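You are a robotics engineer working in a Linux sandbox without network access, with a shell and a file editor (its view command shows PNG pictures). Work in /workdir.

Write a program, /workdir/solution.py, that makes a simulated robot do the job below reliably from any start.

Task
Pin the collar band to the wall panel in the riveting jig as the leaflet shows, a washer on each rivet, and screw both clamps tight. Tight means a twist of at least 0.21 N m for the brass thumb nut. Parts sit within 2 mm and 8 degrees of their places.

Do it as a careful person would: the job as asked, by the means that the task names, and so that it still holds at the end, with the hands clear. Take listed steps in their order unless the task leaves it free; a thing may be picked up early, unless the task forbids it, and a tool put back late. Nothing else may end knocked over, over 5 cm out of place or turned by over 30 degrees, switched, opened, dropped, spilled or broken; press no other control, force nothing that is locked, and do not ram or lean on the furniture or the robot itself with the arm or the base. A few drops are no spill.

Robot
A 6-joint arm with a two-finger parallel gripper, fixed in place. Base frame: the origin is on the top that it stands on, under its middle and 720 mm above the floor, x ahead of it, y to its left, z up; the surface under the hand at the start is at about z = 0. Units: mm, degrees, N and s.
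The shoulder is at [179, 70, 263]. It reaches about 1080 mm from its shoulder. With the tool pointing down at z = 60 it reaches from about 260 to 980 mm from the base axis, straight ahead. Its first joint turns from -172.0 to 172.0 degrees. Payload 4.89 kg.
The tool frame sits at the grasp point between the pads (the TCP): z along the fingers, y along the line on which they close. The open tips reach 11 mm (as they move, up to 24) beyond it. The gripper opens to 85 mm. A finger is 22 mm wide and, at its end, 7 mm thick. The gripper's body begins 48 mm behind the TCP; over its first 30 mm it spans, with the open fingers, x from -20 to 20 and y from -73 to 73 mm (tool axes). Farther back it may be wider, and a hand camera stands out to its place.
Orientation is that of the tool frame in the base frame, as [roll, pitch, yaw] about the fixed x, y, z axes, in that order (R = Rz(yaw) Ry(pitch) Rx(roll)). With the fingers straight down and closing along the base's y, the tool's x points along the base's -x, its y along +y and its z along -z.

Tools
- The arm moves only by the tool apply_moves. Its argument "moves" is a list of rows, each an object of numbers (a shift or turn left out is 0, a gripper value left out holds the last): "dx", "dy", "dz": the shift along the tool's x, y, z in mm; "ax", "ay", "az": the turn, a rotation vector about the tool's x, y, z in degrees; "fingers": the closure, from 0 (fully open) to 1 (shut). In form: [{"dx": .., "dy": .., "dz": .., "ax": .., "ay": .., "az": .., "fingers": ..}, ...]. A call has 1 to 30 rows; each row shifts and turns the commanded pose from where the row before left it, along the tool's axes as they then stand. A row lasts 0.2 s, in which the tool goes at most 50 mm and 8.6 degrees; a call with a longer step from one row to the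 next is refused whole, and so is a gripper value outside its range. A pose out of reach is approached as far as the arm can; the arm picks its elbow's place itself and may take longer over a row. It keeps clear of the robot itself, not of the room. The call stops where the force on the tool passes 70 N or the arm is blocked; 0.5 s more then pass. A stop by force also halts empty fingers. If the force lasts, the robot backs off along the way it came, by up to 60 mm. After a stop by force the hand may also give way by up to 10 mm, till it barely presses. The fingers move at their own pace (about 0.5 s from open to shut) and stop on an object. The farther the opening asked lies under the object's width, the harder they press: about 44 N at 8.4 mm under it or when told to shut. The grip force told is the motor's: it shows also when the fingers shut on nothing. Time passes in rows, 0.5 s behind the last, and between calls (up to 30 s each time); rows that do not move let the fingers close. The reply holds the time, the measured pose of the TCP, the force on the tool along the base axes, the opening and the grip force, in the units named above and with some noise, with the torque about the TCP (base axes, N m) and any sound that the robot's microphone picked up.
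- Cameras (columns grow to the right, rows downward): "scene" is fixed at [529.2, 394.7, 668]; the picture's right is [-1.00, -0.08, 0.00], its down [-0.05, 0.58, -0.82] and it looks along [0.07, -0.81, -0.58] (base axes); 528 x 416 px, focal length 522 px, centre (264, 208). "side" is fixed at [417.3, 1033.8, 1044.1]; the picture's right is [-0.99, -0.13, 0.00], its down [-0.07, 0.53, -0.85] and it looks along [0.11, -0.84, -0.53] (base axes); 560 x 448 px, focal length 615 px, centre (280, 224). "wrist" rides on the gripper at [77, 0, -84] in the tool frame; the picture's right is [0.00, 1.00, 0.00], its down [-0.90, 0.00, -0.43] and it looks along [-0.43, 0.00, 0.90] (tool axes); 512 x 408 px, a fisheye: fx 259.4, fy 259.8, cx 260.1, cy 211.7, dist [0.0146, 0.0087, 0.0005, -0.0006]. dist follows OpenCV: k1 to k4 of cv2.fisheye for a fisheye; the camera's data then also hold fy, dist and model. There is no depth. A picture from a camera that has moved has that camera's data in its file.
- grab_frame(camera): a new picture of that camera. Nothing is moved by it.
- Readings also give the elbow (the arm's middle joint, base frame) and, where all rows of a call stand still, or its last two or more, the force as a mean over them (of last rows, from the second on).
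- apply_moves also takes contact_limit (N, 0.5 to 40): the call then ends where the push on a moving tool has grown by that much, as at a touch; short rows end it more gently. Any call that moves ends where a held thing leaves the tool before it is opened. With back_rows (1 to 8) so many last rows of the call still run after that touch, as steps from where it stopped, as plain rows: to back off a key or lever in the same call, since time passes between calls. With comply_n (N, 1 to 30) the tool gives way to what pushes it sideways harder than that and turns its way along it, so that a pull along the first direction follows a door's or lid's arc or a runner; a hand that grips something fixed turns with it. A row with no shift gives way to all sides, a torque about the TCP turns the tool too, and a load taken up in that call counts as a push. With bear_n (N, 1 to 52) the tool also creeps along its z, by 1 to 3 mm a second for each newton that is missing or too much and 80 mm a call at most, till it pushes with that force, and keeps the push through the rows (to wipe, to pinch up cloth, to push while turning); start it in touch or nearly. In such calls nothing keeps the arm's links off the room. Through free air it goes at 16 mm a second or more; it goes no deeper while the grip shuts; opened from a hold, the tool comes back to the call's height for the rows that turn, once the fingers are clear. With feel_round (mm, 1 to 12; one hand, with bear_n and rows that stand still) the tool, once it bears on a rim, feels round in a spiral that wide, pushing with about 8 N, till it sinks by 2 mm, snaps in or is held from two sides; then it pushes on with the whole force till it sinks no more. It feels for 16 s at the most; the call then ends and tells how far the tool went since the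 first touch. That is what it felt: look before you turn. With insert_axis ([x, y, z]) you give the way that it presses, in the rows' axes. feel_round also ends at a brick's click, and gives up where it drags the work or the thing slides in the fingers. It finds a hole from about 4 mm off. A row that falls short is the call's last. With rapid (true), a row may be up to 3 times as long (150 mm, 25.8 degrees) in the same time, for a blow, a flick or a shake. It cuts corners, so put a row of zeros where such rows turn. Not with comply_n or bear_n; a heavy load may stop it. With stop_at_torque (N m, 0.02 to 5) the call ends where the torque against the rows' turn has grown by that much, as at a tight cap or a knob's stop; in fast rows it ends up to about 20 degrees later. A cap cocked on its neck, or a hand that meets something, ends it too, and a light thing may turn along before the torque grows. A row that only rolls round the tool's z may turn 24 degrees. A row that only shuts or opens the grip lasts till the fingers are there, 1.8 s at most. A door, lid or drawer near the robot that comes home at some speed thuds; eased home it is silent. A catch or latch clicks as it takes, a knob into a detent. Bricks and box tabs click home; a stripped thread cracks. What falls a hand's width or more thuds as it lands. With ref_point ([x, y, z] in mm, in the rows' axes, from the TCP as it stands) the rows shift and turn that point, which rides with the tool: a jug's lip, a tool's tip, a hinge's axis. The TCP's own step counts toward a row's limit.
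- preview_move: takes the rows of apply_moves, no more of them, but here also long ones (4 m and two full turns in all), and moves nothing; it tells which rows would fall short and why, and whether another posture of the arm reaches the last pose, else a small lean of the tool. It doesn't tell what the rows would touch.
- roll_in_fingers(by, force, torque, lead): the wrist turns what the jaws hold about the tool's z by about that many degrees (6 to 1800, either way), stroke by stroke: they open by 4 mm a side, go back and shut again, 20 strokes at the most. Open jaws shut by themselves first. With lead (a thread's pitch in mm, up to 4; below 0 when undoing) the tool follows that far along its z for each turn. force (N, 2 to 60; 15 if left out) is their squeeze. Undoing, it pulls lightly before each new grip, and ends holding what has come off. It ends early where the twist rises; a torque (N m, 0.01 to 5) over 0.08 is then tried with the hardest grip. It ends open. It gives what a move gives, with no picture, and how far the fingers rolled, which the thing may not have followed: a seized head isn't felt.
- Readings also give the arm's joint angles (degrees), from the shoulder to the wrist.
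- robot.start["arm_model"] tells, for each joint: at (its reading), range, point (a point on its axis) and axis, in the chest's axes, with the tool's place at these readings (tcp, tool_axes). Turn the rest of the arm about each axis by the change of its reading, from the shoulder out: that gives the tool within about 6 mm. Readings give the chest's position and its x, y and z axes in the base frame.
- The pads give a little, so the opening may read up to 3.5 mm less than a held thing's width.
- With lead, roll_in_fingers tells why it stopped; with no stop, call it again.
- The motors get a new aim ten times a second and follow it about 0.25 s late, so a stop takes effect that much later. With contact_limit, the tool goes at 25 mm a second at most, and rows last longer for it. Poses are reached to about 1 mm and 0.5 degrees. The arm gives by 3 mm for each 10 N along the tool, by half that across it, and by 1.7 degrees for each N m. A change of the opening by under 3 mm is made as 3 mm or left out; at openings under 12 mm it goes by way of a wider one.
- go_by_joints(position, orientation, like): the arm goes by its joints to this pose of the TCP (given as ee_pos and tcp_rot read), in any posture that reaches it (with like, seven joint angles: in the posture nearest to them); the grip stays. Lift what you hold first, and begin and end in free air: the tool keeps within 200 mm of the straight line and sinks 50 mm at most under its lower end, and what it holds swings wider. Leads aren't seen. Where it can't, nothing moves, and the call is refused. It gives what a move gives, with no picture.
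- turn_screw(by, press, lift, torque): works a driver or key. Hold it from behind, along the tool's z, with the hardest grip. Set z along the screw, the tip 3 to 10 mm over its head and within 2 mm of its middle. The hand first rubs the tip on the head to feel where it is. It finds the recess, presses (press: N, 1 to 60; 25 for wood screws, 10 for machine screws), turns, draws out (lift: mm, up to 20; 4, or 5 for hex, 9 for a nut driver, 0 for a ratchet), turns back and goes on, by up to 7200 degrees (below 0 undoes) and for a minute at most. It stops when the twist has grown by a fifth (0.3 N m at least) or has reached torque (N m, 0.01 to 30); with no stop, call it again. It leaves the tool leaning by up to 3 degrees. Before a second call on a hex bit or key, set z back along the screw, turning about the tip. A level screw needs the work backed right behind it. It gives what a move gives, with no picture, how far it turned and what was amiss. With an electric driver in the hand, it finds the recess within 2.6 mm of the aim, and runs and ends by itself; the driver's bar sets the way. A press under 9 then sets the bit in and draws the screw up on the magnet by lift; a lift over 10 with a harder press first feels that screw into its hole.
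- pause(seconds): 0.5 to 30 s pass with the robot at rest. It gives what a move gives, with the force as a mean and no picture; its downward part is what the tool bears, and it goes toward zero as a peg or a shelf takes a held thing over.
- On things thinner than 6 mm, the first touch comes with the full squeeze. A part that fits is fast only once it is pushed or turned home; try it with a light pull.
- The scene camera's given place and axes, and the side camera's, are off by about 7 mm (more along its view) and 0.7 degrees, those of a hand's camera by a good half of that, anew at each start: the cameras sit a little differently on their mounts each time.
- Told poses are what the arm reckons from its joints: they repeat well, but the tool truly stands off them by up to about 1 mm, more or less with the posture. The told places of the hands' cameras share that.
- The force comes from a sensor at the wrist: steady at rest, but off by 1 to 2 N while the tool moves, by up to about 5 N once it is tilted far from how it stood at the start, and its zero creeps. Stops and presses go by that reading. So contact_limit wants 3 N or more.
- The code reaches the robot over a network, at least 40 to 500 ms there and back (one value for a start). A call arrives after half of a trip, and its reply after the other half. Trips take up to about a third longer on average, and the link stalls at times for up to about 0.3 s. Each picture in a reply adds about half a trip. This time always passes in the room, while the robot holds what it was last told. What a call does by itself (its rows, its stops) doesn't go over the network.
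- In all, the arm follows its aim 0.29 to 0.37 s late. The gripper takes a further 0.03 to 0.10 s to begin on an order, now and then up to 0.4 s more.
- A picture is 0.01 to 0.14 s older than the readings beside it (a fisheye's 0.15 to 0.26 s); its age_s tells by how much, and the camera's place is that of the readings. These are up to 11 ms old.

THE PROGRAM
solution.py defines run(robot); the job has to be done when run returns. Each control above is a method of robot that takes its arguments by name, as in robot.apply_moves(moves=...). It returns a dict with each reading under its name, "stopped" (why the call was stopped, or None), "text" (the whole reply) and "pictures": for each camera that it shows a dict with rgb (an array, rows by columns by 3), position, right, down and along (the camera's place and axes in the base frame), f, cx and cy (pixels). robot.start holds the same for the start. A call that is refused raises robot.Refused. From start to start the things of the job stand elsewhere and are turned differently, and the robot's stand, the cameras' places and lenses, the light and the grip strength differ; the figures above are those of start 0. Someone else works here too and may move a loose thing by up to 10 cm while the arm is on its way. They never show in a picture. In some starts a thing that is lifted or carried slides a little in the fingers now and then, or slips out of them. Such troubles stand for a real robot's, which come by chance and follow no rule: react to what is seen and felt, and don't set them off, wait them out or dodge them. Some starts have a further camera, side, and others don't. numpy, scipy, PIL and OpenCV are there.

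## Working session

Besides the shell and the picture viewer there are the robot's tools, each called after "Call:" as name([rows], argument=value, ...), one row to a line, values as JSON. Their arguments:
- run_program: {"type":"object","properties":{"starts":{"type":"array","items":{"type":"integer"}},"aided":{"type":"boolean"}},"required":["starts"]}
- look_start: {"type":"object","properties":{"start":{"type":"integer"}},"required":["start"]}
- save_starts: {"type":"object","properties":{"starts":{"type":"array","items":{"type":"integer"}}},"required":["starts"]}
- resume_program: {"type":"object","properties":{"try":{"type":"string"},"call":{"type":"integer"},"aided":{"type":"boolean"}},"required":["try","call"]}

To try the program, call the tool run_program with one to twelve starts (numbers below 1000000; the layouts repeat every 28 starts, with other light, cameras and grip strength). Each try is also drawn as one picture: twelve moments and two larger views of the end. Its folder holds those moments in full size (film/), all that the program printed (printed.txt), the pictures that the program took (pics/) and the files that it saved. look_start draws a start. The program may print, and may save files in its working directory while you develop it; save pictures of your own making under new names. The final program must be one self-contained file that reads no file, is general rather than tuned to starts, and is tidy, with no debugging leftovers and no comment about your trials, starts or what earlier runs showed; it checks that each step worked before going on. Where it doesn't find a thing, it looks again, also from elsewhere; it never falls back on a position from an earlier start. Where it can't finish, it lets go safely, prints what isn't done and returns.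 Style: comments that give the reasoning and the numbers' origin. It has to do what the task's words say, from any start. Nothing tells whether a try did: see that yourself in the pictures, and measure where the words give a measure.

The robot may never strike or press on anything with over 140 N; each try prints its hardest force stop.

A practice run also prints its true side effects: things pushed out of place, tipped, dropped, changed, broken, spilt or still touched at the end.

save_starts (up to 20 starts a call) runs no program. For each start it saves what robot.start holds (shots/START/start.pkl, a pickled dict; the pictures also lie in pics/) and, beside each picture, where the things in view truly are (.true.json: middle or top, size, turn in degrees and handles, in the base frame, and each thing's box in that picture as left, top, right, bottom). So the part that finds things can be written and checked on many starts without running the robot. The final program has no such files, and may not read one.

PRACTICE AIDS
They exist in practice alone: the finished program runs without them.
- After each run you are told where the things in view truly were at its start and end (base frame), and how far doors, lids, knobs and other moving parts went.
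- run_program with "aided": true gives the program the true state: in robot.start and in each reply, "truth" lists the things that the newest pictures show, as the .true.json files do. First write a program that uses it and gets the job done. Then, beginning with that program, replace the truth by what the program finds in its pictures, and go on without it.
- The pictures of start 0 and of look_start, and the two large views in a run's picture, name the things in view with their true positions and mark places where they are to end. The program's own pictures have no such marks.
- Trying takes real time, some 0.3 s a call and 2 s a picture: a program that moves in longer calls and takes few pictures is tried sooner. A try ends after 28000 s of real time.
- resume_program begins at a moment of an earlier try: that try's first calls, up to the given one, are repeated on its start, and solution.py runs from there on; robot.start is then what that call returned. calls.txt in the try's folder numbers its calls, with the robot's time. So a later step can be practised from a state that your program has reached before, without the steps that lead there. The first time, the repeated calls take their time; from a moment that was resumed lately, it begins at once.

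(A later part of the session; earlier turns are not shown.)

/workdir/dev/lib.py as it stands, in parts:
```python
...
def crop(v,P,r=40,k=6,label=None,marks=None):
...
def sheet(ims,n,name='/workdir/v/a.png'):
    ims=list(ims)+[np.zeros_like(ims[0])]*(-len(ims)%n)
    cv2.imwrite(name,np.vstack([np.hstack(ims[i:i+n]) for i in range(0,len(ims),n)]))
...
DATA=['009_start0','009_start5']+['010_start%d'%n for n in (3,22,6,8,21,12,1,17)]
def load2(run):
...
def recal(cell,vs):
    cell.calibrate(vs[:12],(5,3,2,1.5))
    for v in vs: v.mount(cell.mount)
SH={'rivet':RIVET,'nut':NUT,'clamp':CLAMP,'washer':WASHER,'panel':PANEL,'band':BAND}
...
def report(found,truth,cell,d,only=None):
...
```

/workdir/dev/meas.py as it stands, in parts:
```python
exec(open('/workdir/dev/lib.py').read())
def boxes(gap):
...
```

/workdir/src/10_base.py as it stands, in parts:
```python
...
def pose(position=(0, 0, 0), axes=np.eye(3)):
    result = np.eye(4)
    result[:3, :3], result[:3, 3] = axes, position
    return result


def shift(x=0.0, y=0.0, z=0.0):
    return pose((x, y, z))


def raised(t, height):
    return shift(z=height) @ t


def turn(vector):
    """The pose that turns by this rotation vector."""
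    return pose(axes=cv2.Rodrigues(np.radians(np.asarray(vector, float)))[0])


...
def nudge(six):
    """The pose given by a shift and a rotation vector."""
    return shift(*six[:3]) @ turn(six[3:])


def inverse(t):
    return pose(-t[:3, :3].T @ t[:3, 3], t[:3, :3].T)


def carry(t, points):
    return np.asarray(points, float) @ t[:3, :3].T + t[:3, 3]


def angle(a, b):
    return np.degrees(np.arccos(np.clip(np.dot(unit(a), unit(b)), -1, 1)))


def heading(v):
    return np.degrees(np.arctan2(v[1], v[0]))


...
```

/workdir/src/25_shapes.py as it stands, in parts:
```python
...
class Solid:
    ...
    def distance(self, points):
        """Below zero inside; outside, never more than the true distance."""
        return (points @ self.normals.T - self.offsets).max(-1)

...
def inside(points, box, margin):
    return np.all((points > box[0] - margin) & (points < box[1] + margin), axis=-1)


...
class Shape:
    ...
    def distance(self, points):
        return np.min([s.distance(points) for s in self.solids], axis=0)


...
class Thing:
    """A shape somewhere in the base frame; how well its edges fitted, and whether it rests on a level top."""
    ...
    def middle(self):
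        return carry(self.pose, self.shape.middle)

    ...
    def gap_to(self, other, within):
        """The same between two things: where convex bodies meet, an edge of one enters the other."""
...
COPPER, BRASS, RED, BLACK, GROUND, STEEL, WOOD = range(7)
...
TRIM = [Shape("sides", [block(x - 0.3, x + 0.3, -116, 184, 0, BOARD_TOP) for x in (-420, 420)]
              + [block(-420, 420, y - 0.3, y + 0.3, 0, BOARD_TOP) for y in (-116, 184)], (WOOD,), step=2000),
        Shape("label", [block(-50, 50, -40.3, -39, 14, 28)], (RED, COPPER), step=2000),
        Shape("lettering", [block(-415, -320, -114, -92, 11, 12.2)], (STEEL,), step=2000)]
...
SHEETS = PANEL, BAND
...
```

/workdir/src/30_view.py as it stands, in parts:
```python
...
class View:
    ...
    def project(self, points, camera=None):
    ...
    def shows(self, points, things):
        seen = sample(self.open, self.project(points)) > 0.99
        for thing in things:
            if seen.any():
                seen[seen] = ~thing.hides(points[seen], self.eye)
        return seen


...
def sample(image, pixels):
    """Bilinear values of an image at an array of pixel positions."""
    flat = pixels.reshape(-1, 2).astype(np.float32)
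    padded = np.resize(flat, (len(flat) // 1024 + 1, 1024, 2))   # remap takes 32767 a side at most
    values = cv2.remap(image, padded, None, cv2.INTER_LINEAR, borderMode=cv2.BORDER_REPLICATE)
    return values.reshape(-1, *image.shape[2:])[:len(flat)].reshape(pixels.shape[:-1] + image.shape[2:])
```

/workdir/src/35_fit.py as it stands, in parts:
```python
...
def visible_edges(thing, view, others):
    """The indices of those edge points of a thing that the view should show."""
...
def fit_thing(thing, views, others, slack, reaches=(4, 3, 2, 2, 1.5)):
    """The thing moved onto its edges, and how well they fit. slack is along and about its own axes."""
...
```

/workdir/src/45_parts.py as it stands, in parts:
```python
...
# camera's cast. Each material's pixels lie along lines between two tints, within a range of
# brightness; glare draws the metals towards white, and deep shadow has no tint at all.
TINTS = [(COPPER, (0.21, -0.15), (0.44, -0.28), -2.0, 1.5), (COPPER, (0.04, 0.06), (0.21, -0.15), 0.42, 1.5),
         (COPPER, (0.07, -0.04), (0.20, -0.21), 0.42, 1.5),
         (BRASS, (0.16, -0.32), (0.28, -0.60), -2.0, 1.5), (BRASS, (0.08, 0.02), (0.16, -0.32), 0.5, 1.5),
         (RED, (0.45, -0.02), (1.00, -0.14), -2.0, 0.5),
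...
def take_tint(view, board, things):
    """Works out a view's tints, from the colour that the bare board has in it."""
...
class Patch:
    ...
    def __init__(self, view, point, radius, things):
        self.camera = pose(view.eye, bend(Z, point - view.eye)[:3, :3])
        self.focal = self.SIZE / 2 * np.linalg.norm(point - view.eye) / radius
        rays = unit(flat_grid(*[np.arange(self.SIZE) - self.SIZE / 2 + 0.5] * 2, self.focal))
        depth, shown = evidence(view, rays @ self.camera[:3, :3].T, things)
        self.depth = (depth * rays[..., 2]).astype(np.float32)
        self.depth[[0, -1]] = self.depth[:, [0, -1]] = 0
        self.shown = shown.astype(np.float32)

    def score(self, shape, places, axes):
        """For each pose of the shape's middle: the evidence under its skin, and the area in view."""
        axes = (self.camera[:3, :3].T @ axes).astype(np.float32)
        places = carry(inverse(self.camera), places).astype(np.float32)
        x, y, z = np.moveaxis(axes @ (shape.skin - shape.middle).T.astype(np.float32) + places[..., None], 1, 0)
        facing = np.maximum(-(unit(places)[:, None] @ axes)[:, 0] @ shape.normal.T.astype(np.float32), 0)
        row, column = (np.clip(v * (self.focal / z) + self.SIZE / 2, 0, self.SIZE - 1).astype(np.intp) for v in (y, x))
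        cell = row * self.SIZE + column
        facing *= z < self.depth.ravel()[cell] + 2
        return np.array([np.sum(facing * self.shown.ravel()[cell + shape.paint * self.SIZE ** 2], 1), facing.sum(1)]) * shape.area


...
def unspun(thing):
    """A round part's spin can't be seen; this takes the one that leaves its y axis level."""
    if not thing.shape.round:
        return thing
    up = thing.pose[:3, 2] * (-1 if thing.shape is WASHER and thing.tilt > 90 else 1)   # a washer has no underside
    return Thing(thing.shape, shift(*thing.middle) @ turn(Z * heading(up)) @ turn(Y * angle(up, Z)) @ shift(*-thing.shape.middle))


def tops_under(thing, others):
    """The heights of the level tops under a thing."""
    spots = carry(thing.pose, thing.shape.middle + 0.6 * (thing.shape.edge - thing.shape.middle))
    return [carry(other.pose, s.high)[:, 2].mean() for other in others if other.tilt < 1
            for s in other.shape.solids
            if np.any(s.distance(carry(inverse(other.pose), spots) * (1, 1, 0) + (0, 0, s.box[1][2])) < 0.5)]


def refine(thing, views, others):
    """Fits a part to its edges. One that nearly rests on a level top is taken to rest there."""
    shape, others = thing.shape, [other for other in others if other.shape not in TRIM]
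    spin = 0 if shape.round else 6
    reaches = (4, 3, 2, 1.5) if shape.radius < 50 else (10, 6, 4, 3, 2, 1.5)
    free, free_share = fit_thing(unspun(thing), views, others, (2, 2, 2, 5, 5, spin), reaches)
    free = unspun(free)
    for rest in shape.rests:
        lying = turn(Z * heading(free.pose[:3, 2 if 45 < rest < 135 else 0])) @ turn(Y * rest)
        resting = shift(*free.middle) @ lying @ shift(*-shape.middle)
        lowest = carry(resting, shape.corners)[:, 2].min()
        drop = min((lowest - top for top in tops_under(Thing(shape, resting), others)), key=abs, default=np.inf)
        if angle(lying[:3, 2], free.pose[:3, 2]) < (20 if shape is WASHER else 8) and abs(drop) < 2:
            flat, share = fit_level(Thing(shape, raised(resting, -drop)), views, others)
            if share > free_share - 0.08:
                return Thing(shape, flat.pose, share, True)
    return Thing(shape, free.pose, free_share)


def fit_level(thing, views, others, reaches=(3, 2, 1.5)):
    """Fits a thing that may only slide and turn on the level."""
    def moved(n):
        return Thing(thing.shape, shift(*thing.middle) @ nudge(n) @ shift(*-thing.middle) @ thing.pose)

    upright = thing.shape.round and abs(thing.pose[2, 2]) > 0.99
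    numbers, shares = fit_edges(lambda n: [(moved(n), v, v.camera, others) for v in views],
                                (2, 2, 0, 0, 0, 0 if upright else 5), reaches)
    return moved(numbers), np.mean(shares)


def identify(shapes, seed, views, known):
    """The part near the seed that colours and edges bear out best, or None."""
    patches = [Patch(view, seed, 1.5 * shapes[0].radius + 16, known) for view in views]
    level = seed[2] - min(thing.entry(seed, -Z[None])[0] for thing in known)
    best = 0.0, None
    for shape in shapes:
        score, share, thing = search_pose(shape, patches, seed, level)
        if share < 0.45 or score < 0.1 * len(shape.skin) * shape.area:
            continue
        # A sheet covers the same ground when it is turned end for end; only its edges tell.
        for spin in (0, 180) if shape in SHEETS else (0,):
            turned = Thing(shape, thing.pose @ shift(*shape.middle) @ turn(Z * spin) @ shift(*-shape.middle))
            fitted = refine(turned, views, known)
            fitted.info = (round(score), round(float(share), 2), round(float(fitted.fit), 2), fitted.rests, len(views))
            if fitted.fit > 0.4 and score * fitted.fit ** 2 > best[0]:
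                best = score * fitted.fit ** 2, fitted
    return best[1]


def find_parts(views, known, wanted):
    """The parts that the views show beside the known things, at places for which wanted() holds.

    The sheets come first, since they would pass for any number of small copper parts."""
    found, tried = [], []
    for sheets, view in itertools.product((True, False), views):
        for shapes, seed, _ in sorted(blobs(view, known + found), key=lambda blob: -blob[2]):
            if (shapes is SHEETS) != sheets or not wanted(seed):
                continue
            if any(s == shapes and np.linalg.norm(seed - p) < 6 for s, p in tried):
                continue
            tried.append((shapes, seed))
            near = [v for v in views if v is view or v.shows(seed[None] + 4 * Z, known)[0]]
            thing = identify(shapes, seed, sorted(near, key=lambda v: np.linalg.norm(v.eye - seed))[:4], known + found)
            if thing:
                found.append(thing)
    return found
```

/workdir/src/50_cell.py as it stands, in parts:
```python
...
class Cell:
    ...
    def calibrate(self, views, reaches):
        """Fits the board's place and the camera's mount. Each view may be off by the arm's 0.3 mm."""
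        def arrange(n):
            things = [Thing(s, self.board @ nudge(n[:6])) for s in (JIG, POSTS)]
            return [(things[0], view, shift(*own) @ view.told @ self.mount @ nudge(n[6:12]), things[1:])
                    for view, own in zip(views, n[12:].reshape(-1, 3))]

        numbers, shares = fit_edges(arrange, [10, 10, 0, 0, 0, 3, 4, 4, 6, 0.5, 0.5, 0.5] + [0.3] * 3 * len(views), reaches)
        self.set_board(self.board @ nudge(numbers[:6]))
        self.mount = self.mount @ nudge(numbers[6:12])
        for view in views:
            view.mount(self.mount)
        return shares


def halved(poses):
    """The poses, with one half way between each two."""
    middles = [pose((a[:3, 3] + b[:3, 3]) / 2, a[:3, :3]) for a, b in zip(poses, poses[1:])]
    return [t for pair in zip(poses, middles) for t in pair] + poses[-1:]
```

```bash
cd /workdir && python3 - <<'EOF'
p='src/50_cell.py';s=open(p).read()
s=s.replace('''        return shares


def halved''','''        return shares

    def scan(self, views, middle, radius):
        """Replaces what is known of the loose parts round a point by what the views show there."""
        def within(point):
            return (np.linalg.norm((point - middle)[:2]) < radius
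                    and inside(carry(inverse(self.board), point), ((-560, -280, -5), (560, 340, 80)), np.zeros(3)))

        self.loose = [thing for thing in self.loose if not within(thing.middle)
                      or not any(view.shows(thing.middle[None] + 3 * Z, self.fixtures)[0] for view in views)]
        known = self.things + [Thing(shape, self.board) for shape in TRIM]
        for view in views:
            take_tint(view, self.board, known)
        found = find_parts(views, known, within)
        self.loose += found
        return found


def halved''')
open(p,'w').write(s)
EOF
cat > tmp.py <<'EOF'
exec(open('dev/lib.py').read())
import time
def one(run):
    d,cell,vs=load2(run);recal(cell,vs)
    cell.scan(vs[1:12],cell.board[:3,3],900)
    out=[];t=time.time();fits=[]
    for name in dict.fromkeys(v.name for v in vs[12:]):
        pair=[v for v in vs if v.name==name]
        k,x,y=name.split();c=np.array([float(x),float(y),20]);R=120 if k=='panel' else 35
        if k=='panel': c=carry(cell.board,(-298,50,22))
        f=cell.scan(pair,c,R)
        tr={(q['name'],tuple(q['centre'])):q for v in pair[-1:] for q in v.truth}.values()
        r=report(f,tr,cell,d,lambda q:np.linalg.norm((np.array(q['centre'])-c)[:2])<R-3)
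        out+=[name+': '+s for s in r]
        fits+=[(x.shape.name,x.info[1],x.info[2]) for x in f]
    m=' '.join(f"{k} {min(a for n,a,b in fits if n==k):.2f}/{min(b for n,a,b in fits if n==k):.2f}" for k in SH if any(n==k for n,a,b in fits))
    return f"{run} {time.time()-t:.1f}s {m}\n"+''.join('   '+s+'\n' for s in out[:6])
from multiprocessing import Pool
cv2.setNumThreads(1)
with Pool(2) as p: print(''.join(p.map(one,DATA)))
EOF
OMP_NUM_THREADS=1 OPENBLAS_NUM_THREADS=1 python3 tmp.py 2>&1 | head -70
```

```text
009_start0 4.8s rivet 0.71/0.50 nut 0.94/0.61 clamp 0.89/0.77 washer 0.89/1.00 panel 0.78/0.84 band 0.86/0.73
   washer 405 -249: washer [405.0, -249.0, 25.0] err [-1.8  1.  -2.6] tilt 3/0 (137, 0.89, 1.0, False, 1)
   clamp 416 -125: clamp [416.0, -125.0, 18.0] err [-1.1  0.3 -1.2] tilt 3/3 (2262, 0.89, 0.77, False, 2)
009_start5 4.4s rivet 0.63/0.57 nut 0.95/0.71 clamp 0.87/0.86 washer 0.89/0.87 panel 0.91/0.92 band 0.94/0.88
   washer 463 -40: washer [463.0, -40.0, 25.0] err [ 0.3 -0.9 -2.3] tilt 2/0 (147, 0.96, 0.87, False, 1)
   nut 561 -229: nut [561.0, -229.0, 12.0] err [ 1.9 -0.2 -2.5] tilt 52/51 (1000, 0.95, 0.71, False, 2)
010_start3 5.0s rivet 0.53/0.51 nut 0.81/0.64 clamp 0.82/0.56 washer 0.93/0.87 panel 0.95/0.89 band 0.86/0.79
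   washer 290 -737: washer [290.0, -737.0, 25.0] err [ 0.4  2.1 -2.5] tilt 3/0 (143, 0.93, 0.87, False, 1)
   clamp 431 -810: EXTRA rivet [366. 133.  14.] (92, 0.53, 0.51, False, 2)
   rivet 488 -727: rivet [488.0, -727.0, 5.0] err [ 0.4  0.9 -2.7] tilt 101/100 (303, 0.95, 0.59, False, 2)
010_start22 4.7s rivet 0.78/0.54 nut 1.00/0.68 clamp 0.85/0.73 washer 0.96/0.88 panel 0.92/0.81 band 0.77/0.70
   washer 290 -737: washer [290.0, -737.0, 25.0] err [ 0.6  1.4 -2.3] tilt 2/0 (145, 0.96, 0.88, False, 1)
   rivet 209 -884: rivet [209.0, -884.0, 5.0] err [-0.9 -1.   2. ] tilt 117/100 (235, 0.78, 0.54, False, 2)
010_start6 4.8s rivet 0.96/0.59 nut 0.99/0.74 clamp 0.90/0.85 washer 0.96/0.88 panel 0.84/0.53 band 0.81/0.83
   nut 776 -250: nut [776.0, -250.0, 20.0] err [-0.1  0.1 -0.5] tilt 3/0 (1285, 0.99, 0.75, False, 2)
   washer 463 -90: washer [463.0, -90.0, 25.0] err [ 0.  -1.2 -3.1] tilt 3/0 (152, 0.96, 0.88, False, 1)
   panel 1058 -193: panel [1058.0, -193.0, 28.0] err [-1.   2.8  7.9] tilt 12/0 (25251, 0.84, 0.53, False, 2)
010_start8 4.5s rivet 0.78/0.71 nut 0.99/0.74 clamp 0.90/0.80 washer 0.94/0.83 panel 0.91/0.88 band 0.90/0.75
   rivet 395 -504: EXTRA rivet [155. 177.  22.] (242, 0.8, 0.71, True, 2)
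   rivet 384 -471: EXTRA rivet [125. 192.  10.] (232, 0.8, 0.8, True, 2)
   nut 622 -338: nut [622.0, -338.0, 20.0] err [-0.1 -0.9 -1.1] tilt 2/0 (1299, 0.99, 0.76, False, 2)
010_start21 4.6s rivet 0.92/0.64 nut 0.88/0.42 clamp 0.87/0.77 washer 0.54/0.50 panel 0.82/0.62 band 0.79/0.84
   nut 780 -380: nut [780.0, -380.0, 13.0] err [  4.   -0.9 -10.2] tilt 53/63 (889, 0.88, 0.42, False, 2)
   washer 463 -190: washer [463.0, -190.0, 25.0] err [-0.2 -1.5 -2.3] tilt 2/0 (150, 0.98, 0.88, False, 1)
   nut 1022 -106: nut [1022.0, -106.0, 20.0] err [ 0.6 -0.9 -0.9] tilt 2/0 (1262, 1.0, 0.72, False, 2)
   panel 1058 -293: panel [1058.0, -293.0, 28.0] err [-6.4 -0.1  0.2] tilt 0/0 (24549, 0.82, 0.62, True, 2)
   panel 1058 -293: EXTRA washer [-409.   75.   18.] (52, 0.54, 0.5, False, 2)
010_start12 4.6s rivet 0.87/0.71 nut 0.91/0.51 clamp 0.86/0.82 washer 0.93/1.00 panel 0.85/0.87 band 0.70/0.71
   rivet 402 -602: rivet [402.0, -602.0, 23.0] err [0.6 0.4 0.5] tilt 0/0 (309, 0.98, 0.76, False, 2)
   rivet 432 -765: rivet [432.0, -765.0, 23.0] err [0.7 0.4 0.7] tilt 2/0 (301, 0.99, 0.75, False, 2)
   nut 479 -774: nut [479.0, -774.0, 13.0] err [ 1.1  1.5 -4.9] tilt 51/57 (889, 0.91, 0.51, False, 2)
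   rivet 427 -855: rivet [427.0, -855.0, 23.0] err [ 0.3 -0.3  0.9] tilt 2/0 (264, 0.87, 0.71, False, 2)
   washer 290 -737: washer [290.0, -737.0, 25.0] err [ 0.1  2.2 -2.6] tilt 2/0 (142, 0.93, 1.0, False, 1)
   rivet 217 -829: rivet [217.0, -829.0, 23.0] err [ 0.7 -0.   0.5] tilt 0/0 (312, 0.98, 0.77, False, 2)
010_start1 4.5s rivet 0.97/0.72 nut 0.99/0.64 clamp 0.85/0.53 washer 0.90/0.85 panel 0.94/0.88 band 0.86/0.75
   clamp 308 -209: clamp [308.0, -209.0, 22.0] err [ 0.7  0.5 -0.6] tilt 13/31 (2072, 0.85, 0.53, False, 2)
   rivet 472 -206: rivet [472.0, -206.0, 23.0] err [ 1.1 -1.   0.3] tilt 0/0 (308, 0.98, 0.75, False, 2)
010_start17 4.3s rivet 0.76/0.65 nut 0.98/0.61 clamp 0.88/0.79 washer 0.93/0.91 panel 0.79/0.87 band 0.83/0.83
   washer 463 -90: washer [463.0, -90.0, 25.0] err [-1.5 -0.6 -2.2] tilt 3/0 (142, 0.93, 0.91, False, 1)
   rivet 538 -12: rivet [538.0, -12.0, 23.0] err [-0.7 -0.1 -0.5] tilt 1/0 (298, 0.98, 0.85, False, 2)
```

```bash
cd /workdir && sed -i 's/near = \[v for v in views if v is view or v.shows(seed\[None\] + 4 \* Z, known)\[0\]\]/near = [v for v in views if v is view or v.shows(seed[None], ())[0]]/' src/45_parts.py && cat >> dev/lib.py <<'EOF'
def overlay(v,things,others=(),col=(0,255,0)):
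    return [(v.project(carry(t.pose,t.shape.edge[visible_edges(t,v,[o for o in others if o is not t])])),col) for t in things]
EOF
cat > tmp2.py <<'EOF'
exec(open('dev/lib.py').read())
ims=[]
for run,name in (('010_start21','nut 780 -380'),('010_start12','nut 479 -774'),('009_start5','nut 561 -229'),('010_start1','clamp 308 -209'),('010_start22','rivet 209 -884'),('010_start3','rivet 488 -727')):
    d,cell,vs=load2(run);recal(cell,vs)
    pair=[v for v in vs if v.name==name];k,x,y=name.split();c=np.array([float(x),float(y),14])
    f=cell.scan(pair,c,35)
    print(name,[(np.round(t.middle,1),round(t.tilt),t.info) for t in f],[q['centre'] for q in pair[-1].truth if abs(q['centre'][0]-c[0])<3])
    ims+=[crop(v,c,r=52 if k=='clamp' else 39 if k=='nut' else 26,k=3 if k=='clamp' else 4 if k=='nut' else 6,marks=overlay(v,f,cell.things),label=name) for v in pair]
sheet(ims,4)
EOF
python3 tmp2.py 2>&1 | head -20
```

```text
nut 780 -380 [(array([ 781.6, -380. ,   10.8]), 69, (854, 0.92, 0.59, False, 2))] [[780.0, -380.0, 13.0]]
nut 479 -774 [(array([ 479.8, -773.2,    8.1]), 52, (881, 0.92, 0.47, False, 2))] [[479.0, -774.0, 13.0]]
nut 561 -229 [(array([ 563.6, -229.5,    7.4]), 51, (994, 0.93, 0.59, False, 2))] [[561.0, -229.0, 12.0]]
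clamp 308 -209 [(array([ 309.2, -208.2,   23.8]), 10, (2023, 0.83, 0.47, False, 2))] [[308.0, -209.0, 22.0]]
rivet 209 -884 [(array([ 208. , -885. ,    7.5]), 119, (236, 0.78, 0.48, False, 2))] [[209.0, -884.0, 5.0]]
rivet 488 -727 [(array([ 488.4, -726.1,    2.3]), 101, (304, 0.96, 0.58, False, 2))] [[488.0, -727.0, 5.0]]
```

View /workdir/v/a.png

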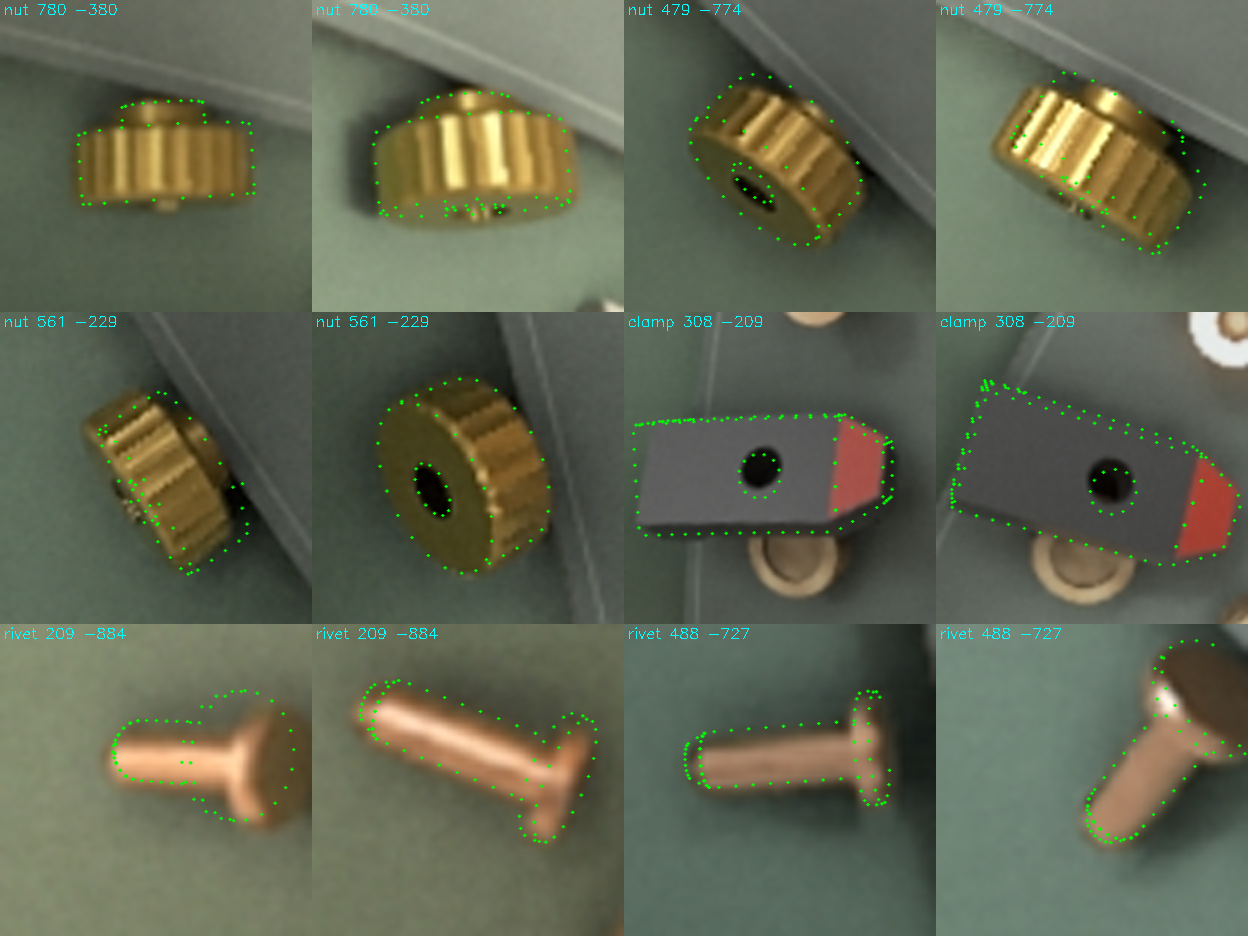

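```bash
cd /workdir && cat > tmp2.py <<'EOF'
exec(open('dev/lib.py').read())
# (run,name,view index,crop r,k,[(px,py) in the crop])
for run,name,i,r,k,pts in (('010_start21','nut 780 -380',1,39,4,[(130,215),(85,180),(230,212)]),('010_start12','nut 479 -774',0,39,4,[(90,150),(170,220)]),('009_start5','nut 561 -229',1,39,4,[(100,130),(160,230),(200,160)]),('010_start22','rivet 209 -884',0,26,6,[(290,140),(280,170)]),('010_start3','rivet 488 -727',1,26,6,[(280,50),(300,80)])):
    d,cell,vs=load2(run)
    v=[v for v in vs if v.name==name][i];kk,x,y=name.split();c=np.array([float(x),float(y),14])
    take_tint(v,cell.board,cell.fixtures)
    o=np.round(v.project(c))
    print(name,[np.round(sample(v.tint,(o-r+np.array(p)/k)[None])[0],2).tolist() for p in pts])
EOF
python3 tmp2.py 2>&1 | sed -E 's/([0-9]\.[0-9]{2})[0-9]+/\1/g' | head
```

```text
nut 780 -380 [[0.05, -0.31, -0.30], [0.10, -0.62, -0.41], [0.03, -0.27, -0.27]]
nut 479 -774 [[0.02, -0.46, -0.41], [0.05, -0.46, -0.38]]
nut 561 -229 [[0.11, -0.62, -0.55], [0.10, -0.63, -0.50], [0.34, -0.66, -0.20]]
rivet 209 -884 [[0.15, -0.31, -0.52], [0.15, -0.31, -0.44]]
rivet 488 -727 [[0.25, -0.25, -0.64], [0.25, -0.25, -0.61]]
```

```bash
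cd /workdir && python3 - <<'EOF'
p='src/45_parts.py';s=open(p).read()
s=s.replace('''# brightness; glare draws the metals towards white, and deep shadow has no tint at all.''','''# brightness. Glare draws the metals towards white, the mirrored bench makes them olive, and deep
# shadow has no tint at all.''')
s=s.replace('''         (COPPER, (0.07, -0.04), (0.20, -0.21), 0.42, 1.5),
''','''         (COPPER, (0.07, -0.04), (0.20, -0.21), 0.42, 1.5), (COPPER, (0.14, -0.30), (0.30, -0.25), -2.0, -0.3),
         (BRASS, (0.03, -0.30), (0.12, -0.65), -2.0, 0.0), (BRASS, (0.12, -0.62), (0.36, -0.67), -2.0, 1.5),
''')
a=s.index('def refine');b=s.index('def fit_level')
s=s[:a]+'''def hover(thing, others):
    """How far a thing floats off everything else; below zero where it sinks into something."""
    points = carry(thing.pose, thing.shape.edge)
    return min(other.shape.distance(carry(inverse(other.pose), points)).min() for other in others)


def rested(thing, others):
    """The poses near a thing's in which it would rest on a level top."""
    shape = thing.shape
    for rest in shape.rests:
        lying = turn(Z * heading(thing.pose[:3, 2 if 45 < rest < 135 else 0])) @ turn(Y * rest)
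        if angle(lying[:3, 2], thing.pose[:3, 2]) < 25:
            resting = shift(*thing.middle) @ lying @ shift(*-shape.middle)
            lowest = carry(resting, shape.corners)[:, 2].min()
            for top in {round(top, 1) for top in tops_under(Thing(shape, resting), others) if abs(top - lowest) < 5}:
                yield Thing(shape, raised(resting, top - lowest))


def refine(thing, views, others, tries):
    """Fits a part to its edges, again and again from poses near the best one so far.

    A pose counts less if it floats or sinks in, and more if it rests on a level top."""
    shape, random = thing.shape, np.random.default_rng(0)
    others = [other for other in others if other.shape not in TRIM]
    near = [other for other in others if thing.gap_to(other, 30) < 30] or others
    reaches = (10, 6, 4, 3, 2, 1.5) if shape in SHEETS else (6, 4, 3, 2, 1.5)
    jolt = (8, 3, 0, 0, 0, 2) if shape in SHEETS else (1.5, 1.5, 1.5, 12, 12, 5)
    start, best = unspun(thing), (-np.inf, None)
    for _ in range(tries):
        free, share = fit_thing(start, views, others, (2, 2, 2, 6, 6, 0 if shape.round else 6), reaches)
        fits = [(unspun(free), share, False)]
        fits += [(*fit_level(flat, views, others, reaches[-4:]), True) for flat in rested(fits[0][0], near)]
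        for fitted, share, rests in fits:
            merit = share + 0.1 * rests - 0.05 * max(abs(hover(fitted, near)) - 1, 0)
            if merit > best[0]:
                best = merit, Thing(shape, fitted.pose, share, rests)
        if best[1].rests and best[1].fit > (0.75 if shape in SHEETS else 0.6):
            break
        centre = best[1].pose @ shift(*shape.middle)
        start = Thing(shape, centre @ nudge(random.normal(0, jolt)) @ shift(*-shape.middle))
        start = unspun(Thing(shape, raised(start.pose, -np.clip(hover(start, near), -5, 5))))
    return best[1]


'''+s[b:]
s=s.replace("def fit_level(thing, views, others, reaches=(3, 2, 1.5)):","def fit_level(thing, views, others, reaches=(4, 3, 2, 1.5)):")
s=s.replace("def identify(shapes, seed, views, known):","def identify(shapes, seed, views, known, tries):").replace("refine(turned, views, known)","refine(turned, views, known, tries)")
s=s.replace("def find_parts(views, known, wanted):","def find_parts(views, known, wanted, tries):").replace("[:4], known + found)","[:4], known + found, tries)")
open(p,'w').write(s)
p='src/50_cell.py';s=open(p).read()
s=s.replace("find_parts(views, known, within)","find_parts(views, known, within, 3 if radius > 200 else 16)")
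open(p,'w').write(s)
EOF
cat > tmp2.py <<'EOF'
exec(open('dev/lib.py').read())
import time
ims=[]
for run,name in (('010_start21','nut 780 -380'),('010_start12','nut 479 -774'),('009_start5','nut 561 -229'),('010_start1','clamp 308 -209'),('010_start22','rivet 209 -884'),('010_start3','rivet 488 -727')):
    d,cell,vs=load2(run);recal(cell,vs)
    pair=[v for v in vs if v.name==name];k,x,y=name.split();c=np.array([float(x),float(y),14]);t0=time.time()
    f=cell.scan(pair,c,35)
    print(name,round(time.time()-t0,1),[(np.round(t.middle,1),round(t.tilt),t.info) for t in f],[(q['centre'],q['tilt']) for q in pair[-1].truth if abs(q['centre'][0]-c[0])<3])
    ims+=[crop(v,c,r=52 if k=='clamp' else 39 if k=='nut' else 26,k=3 if k=='clamp' else 4 if k=='nut' else 6,marks=overlay(v,f,cell.things),label=name) for v in pair]
sheet(ims,4)
EOF
python3 tmp2.py 2>&1 | head -20; OMP_NUM_THREADS=1 OPENBLAS_NUM_THREADS=1 python3 tmp.py 2>&1 | head -60
```

```text
nut 780 -380 1.1 [] [([780.0, -380.0, 13.0], 63)]
nut 479 -774 0.7 [(array([ 479.6, -773.4,   12.7]), 57, (922, 0.97, 0.66, False, 2))] [([479.0, -774.0, 13.0], 57)]
nut 561 -229 0.7 [(array([ 562. , -228.8,   12.3]), 53, (1050, 1.0, 0.73, False, 2))] [([561.0, -229.0, 12.0], 51)]
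clamp 308 -209 0.9 [(array([ 308. , -209.7,   22.2]), 31, (2023, 0.83, 0.84, False, 2))] [([308.0, -209.0, 22.0], 31)]
rivet 209 -884 0.7 [(array([ 209.1, -884.6,    4.5]), 100, (293, 0.96, 0.6, True, 2))] [([209.0, -884.0, 5.0], 100)]
rivet 488 -727 1.1 [(array([ 488. , -725.2,    4.5]), 100, (307, 0.96, 0.53, True, 2))] [([488.0, -727.0, 5.0], 100)]
009_start0 17.5s rivet 0.81/0.56 nut 0.94/0.62 clamp 0.89/0.78 washer 0.70/1.00 panel 0.78/0.84 band 0.89/0.73
   clamp 416 -125: clamp [416.0, -125.0, 18.0] err [-1.1  0.3 -1.2] tilt 3/3 (2262, 0.89, 0.78, False, 2)
009_start5 16.4s rivet 0.93/0.49 nut 0.94/0.70 clamp 0.87/0.86 washer 0.91/0.87 panel 0.93/0.92 band 0.91/0.88
010_start3 18.4s rivet 0.57/0.53 nut 0.84/0.62 clamp 0.82/0.77 washer 0.94/0.87 panel 0.94/0.89 band 0.89/0.79
   clamp 431 -810: EXTRA rivet [364. 137.  16.] (100, 0.57, 0.66, True, 2)
010_start22 15.3s rivet 0.96/0.62 nut 0.98/0.69 clamp 0.85/0.74 washer 0.94/0.80 panel 0.91/0.80 band 0.76/0.69
010_start6 15.1s rivet 0.96/0.59 nut 0.99/0.69 clamp 0.91/0.85 washer 0.94/0.89 panel 0.89/0.84 band 0.81/0.82
010_start8 17.5s rivet 0.77/0.71 nut 0.99/0.68 clamp 0.90/0.80 washer 0.95/0.82 panel 0.93/0.88 band 0.87/0.74
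   rivet 395 -504: EXTRA rivet [155. 177.  22.] (255, 0.84, 0.72, True, 2)
   rivet 384 -471: EXTRA rivet [125. 192.  10.] (268, 0.92, 0.8, True, 2)
010_start21 16.1s rivet 0.92/0.64 nut 0.88/0.45 clamp 0.88/0.76 washer 0.90/0.91 panel 0.81/0.87 band 0.85/0.84
   nut 780 -380: nut [780.0, -380.0, 13.0] err [6.8 3.2 2. ] tilt 73/63 (937, 0.88, 0.45, False, 2)
010_start12 19.0s rivet 0.86/0.67 nut 0.91/0.47 clamp 0.85/0.82 washer 0.95/0.82 panel 0.85/0.86 band 0.68/0.71
   nut 479 -774: nut [479.0, -774.0, 13.0] err [5.  0.6 3.5] tilt 62/57 (926, 0.91, 0.47, False, 2)
   rivet 427 -855: rivet [427.0, -855.0, 23.0] err [ 0.3 -0.3  0.9] tilt 2/0 (263, 0.86, 0.72, False, 2)
   rivet 217 -829: rivet [217.0, -829.0, 23.0] err [ 0.7 -0.   0.5] tilt 0/0 (308, 0.97, 0.78, False, 2)
010_start1 15.5s rivet 0.97/0.72 nut 0.98/0.65 clamp 0.85/0.75 washer 0.90/0.85 panel 0.96/0.88 band 0.86/0.75
   rivet 472 -206: rivet [472.0, -206.0, 23.0] err [ 1.1 -1.   0.3] tilt 0/0 (308, 0.98, 0.78, False, 2)
010_start17 14.2s rivet 0.87/0.61 nut 0.98/0.62 clamp 0.89/0.80 washer 0.93/0.91 panel 0.85/0.87 band 0.87/0.83
```

View /workdir/v/a.png

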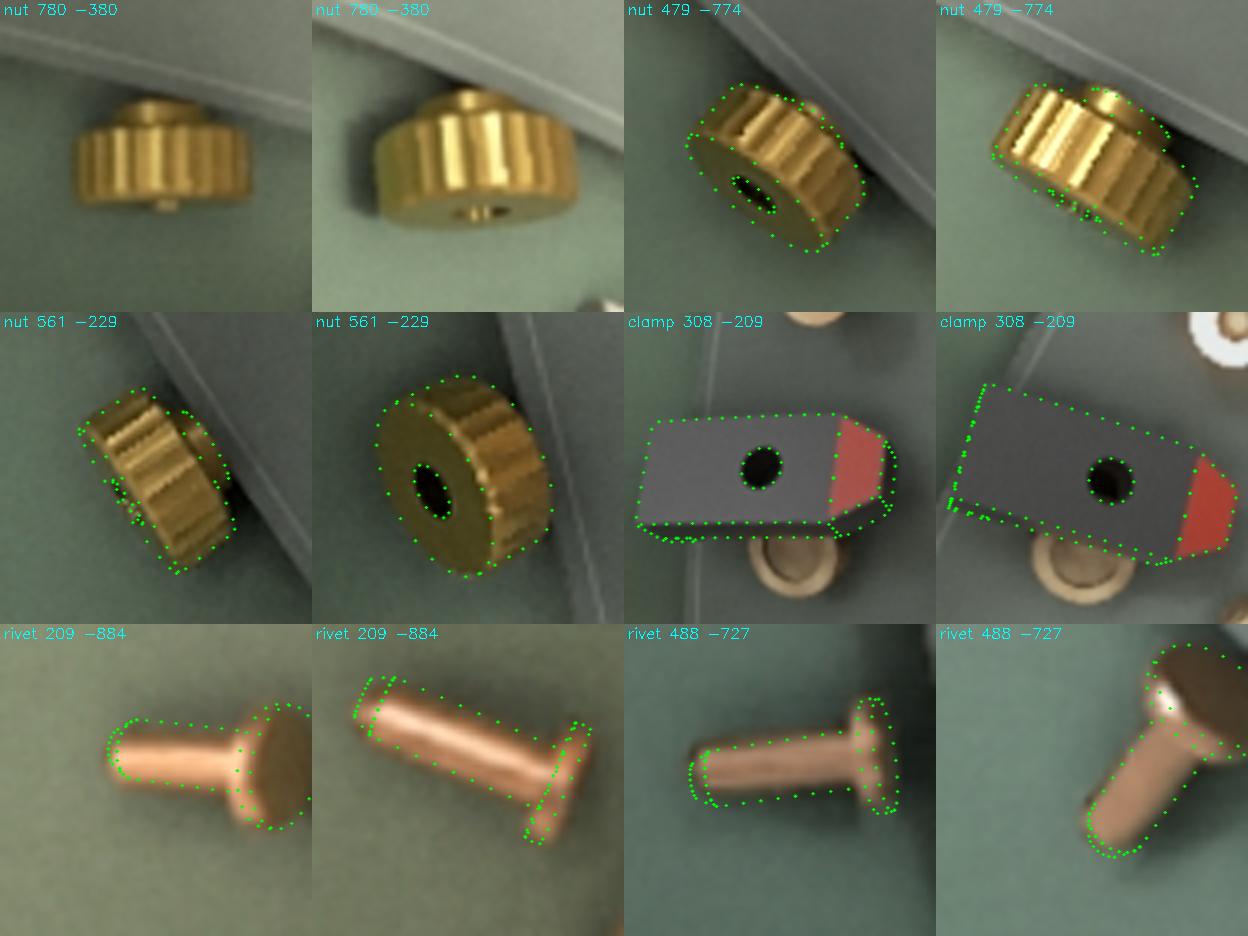

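```bash
cd /workdir && python3 - <<'EOF'
p='src/45_parts.py';s=open(p).read()
s=s.replace('''        self.focal = self.SIZE / 2 * np.linalg.norm(point - view.eye) / radius
''','''        self.distance = np.linalg.norm(point - view.eye)
        self.focal = self.SIZE / 2 * self.distance / radius
''')
s=s.replace("        facing *= z < self.depth.ravel()[cell] + 2\n","        facing *= (z < self.depth.ravel()[cell] + 2) * (self.distance / z) ** 2\n")
open(p,'w').write(s)
EOF
python3 tmp2.py 2>&1 | head -20; OMP_NUM_THREADS=1 OPENBLAS_NUM_THREADS=1 python3 tmp.py 2>&1 | head -60
```

```text
nut 780 -380 0.9 [(array([ 781.6, -380.3,   12.7]), 63, (1141, 0.98, 0.63, False, 2))] [([780.0, -380.0, 13.0], 63)]
nut 479 -774 0.8 [(array([ 479.2, -773.6,   13.9]), 90, (1156, 0.96, 0.5, True, 2))] [([479.0, -774.0, 13.0], 57)]
nut 561 -229 0.7 [(array([ 562. , -228.7,   12.4]), 53, (1231, 0.96, 0.73, False, 2))] [([561.0, -229.0, 12.0], 51)]
clamp 308 -209 0.9 [(array([ 308. , -209.7,   22.2]), 31, (2324, 0.84, 0.84, False, 2))] [([308.0, -209.0, 22.0], 31)]
rivet 209 -884 0.7 [(array([ 209.1, -884.6,    4.5]), 100, (306, 0.97, 0.6, True, 2))] [([209.0, -884.0, 5.0], 100)]
rivet 488 -727 1.2 [(array([ 487.9, -726. ,    4.5]), 100, (313, 0.96, 0.53, True, 2))] [([488.0, -727.0, 5.0], 100)]
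009_start0 17.3s rivet 0.81/0.54 nut 0.93/0.60 clamp 0.83/0.78 washer 0.71/1.00 panel 0.79/0.84 band 0.83/0.73
   clamp 416 -125: clamp [416.0, -125.0, 18.0] err [-1.1  0.3 -1.2] tilt 3/3 (2501, 0.9, 0.78, False, 2)
009_start5 16.6s rivet 0.94/0.49 nut 0.96/0.72 clamp 0.87/0.86 washer 0.90/0.88 panel 0.90/0.92 band 0.95/0.88
010_start3 18.3s rivet 0.92/0.54 nut 0.84/0.60 clamp 0.87/0.78 washer 0.94/0.86 panel 0.89/0.72 band 0.82/0.79
   panel 393 -142: panel [393.0, -142.0, 28.0] err [-3.3  1.   7.5] tilt 15/0 (34933, 0.89, 0.72, False, 2)
010_start22 17.4s rivet 0.94/0.60 nut 0.99/0.69 clamp 0.85/0.74 washer 0.94/0.78 panel 0.88/0.81 band 0.75/0.69
010_start6 14.9s rivet 0.96/0.60 nut 0.99/0.66 clamp 0.90/0.85 washer 0.94/0.90 panel 0.90/0.84 band 0.86/0.82
010_start8 15.6s rivet 0.77/0.70 nut 0.98/0.69 clamp 0.88/0.80 washer 0.94/0.83 panel 0.93/0.88 band 0.87/0.74
   rivet 395 -504: EXTRA rivet [155. 177.  22.] (260, 0.83, 0.72, True, 2)
   rivet 384 -471: EXTRA rivet [125. 192.  10.] (276, 0.91, 0.78, True, 2)
010_start21 14.3s rivet 0.94/0.64 nut 0.62/0.56 clamp 0.87/0.77 washer 0.90/0.91 panel 0.79/0.61 band 0.72/0.84
   nut 780 -380: nut [780.0, -380.0, 13.0] err [0.  2.3 0.9] tilt 90/63 (1035, 0.85, 0.56, True, 2)
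   nut 780 -380: EXTRA nut [-21. 195.  13.] (244, 0.62, 0.71, False, 2)
   panel 1058 -293: panel [1058.0, -293.0, 28.0] err [-0.1  2.3  7.8] tilt 15/0 (27463, 0.79, 0.61, False, 2)
010_start12 18.1s rivet 0.87/0.66 nut 0.96/0.66 clamp 0.86/0.82 washer 0.95/0.82 panel 0.78/0.59 band 0.73/0.71
   rivet 402 -602: rivet [402.0, -602.0, 23.0] err [0.6 0.5 0.4] tilt 0/0 (328, 0.98, 0.77, False, 2)
   rivet 427 -855: rivet [427.0, -855.0, 23.0] err [ 0.3 -0.4  0.8] tilt 2/0 (276, 0.87, 0.71, False, 2)
   rivet 217 -829: rivet [217.0, -829.0, 23.0] err [ 0.7 -0.   0.6] tilt 0/0 (323, 0.97, 0.78, False, 2)
   panel 393 -142: panel [393.0, -142.0, 28.0] err [-2.   2.1  9.8] tilt 12/0 (29422, 0.78, 0.59, False, 2)
010_start1 14.4s rivet 0.96/0.66 nut 0.98/0.63 clamp 0.81/0.75 washer 0.90/0.85 panel 0.95/0.88 band 0.85/0.75
010_start17 12.5s rivet 0.90/0.61 nut 0.97/0.64 clamp 0.88/0.76 washer 0.93/0.93 panel 0.76/0.87 band 0.79/0.83
```

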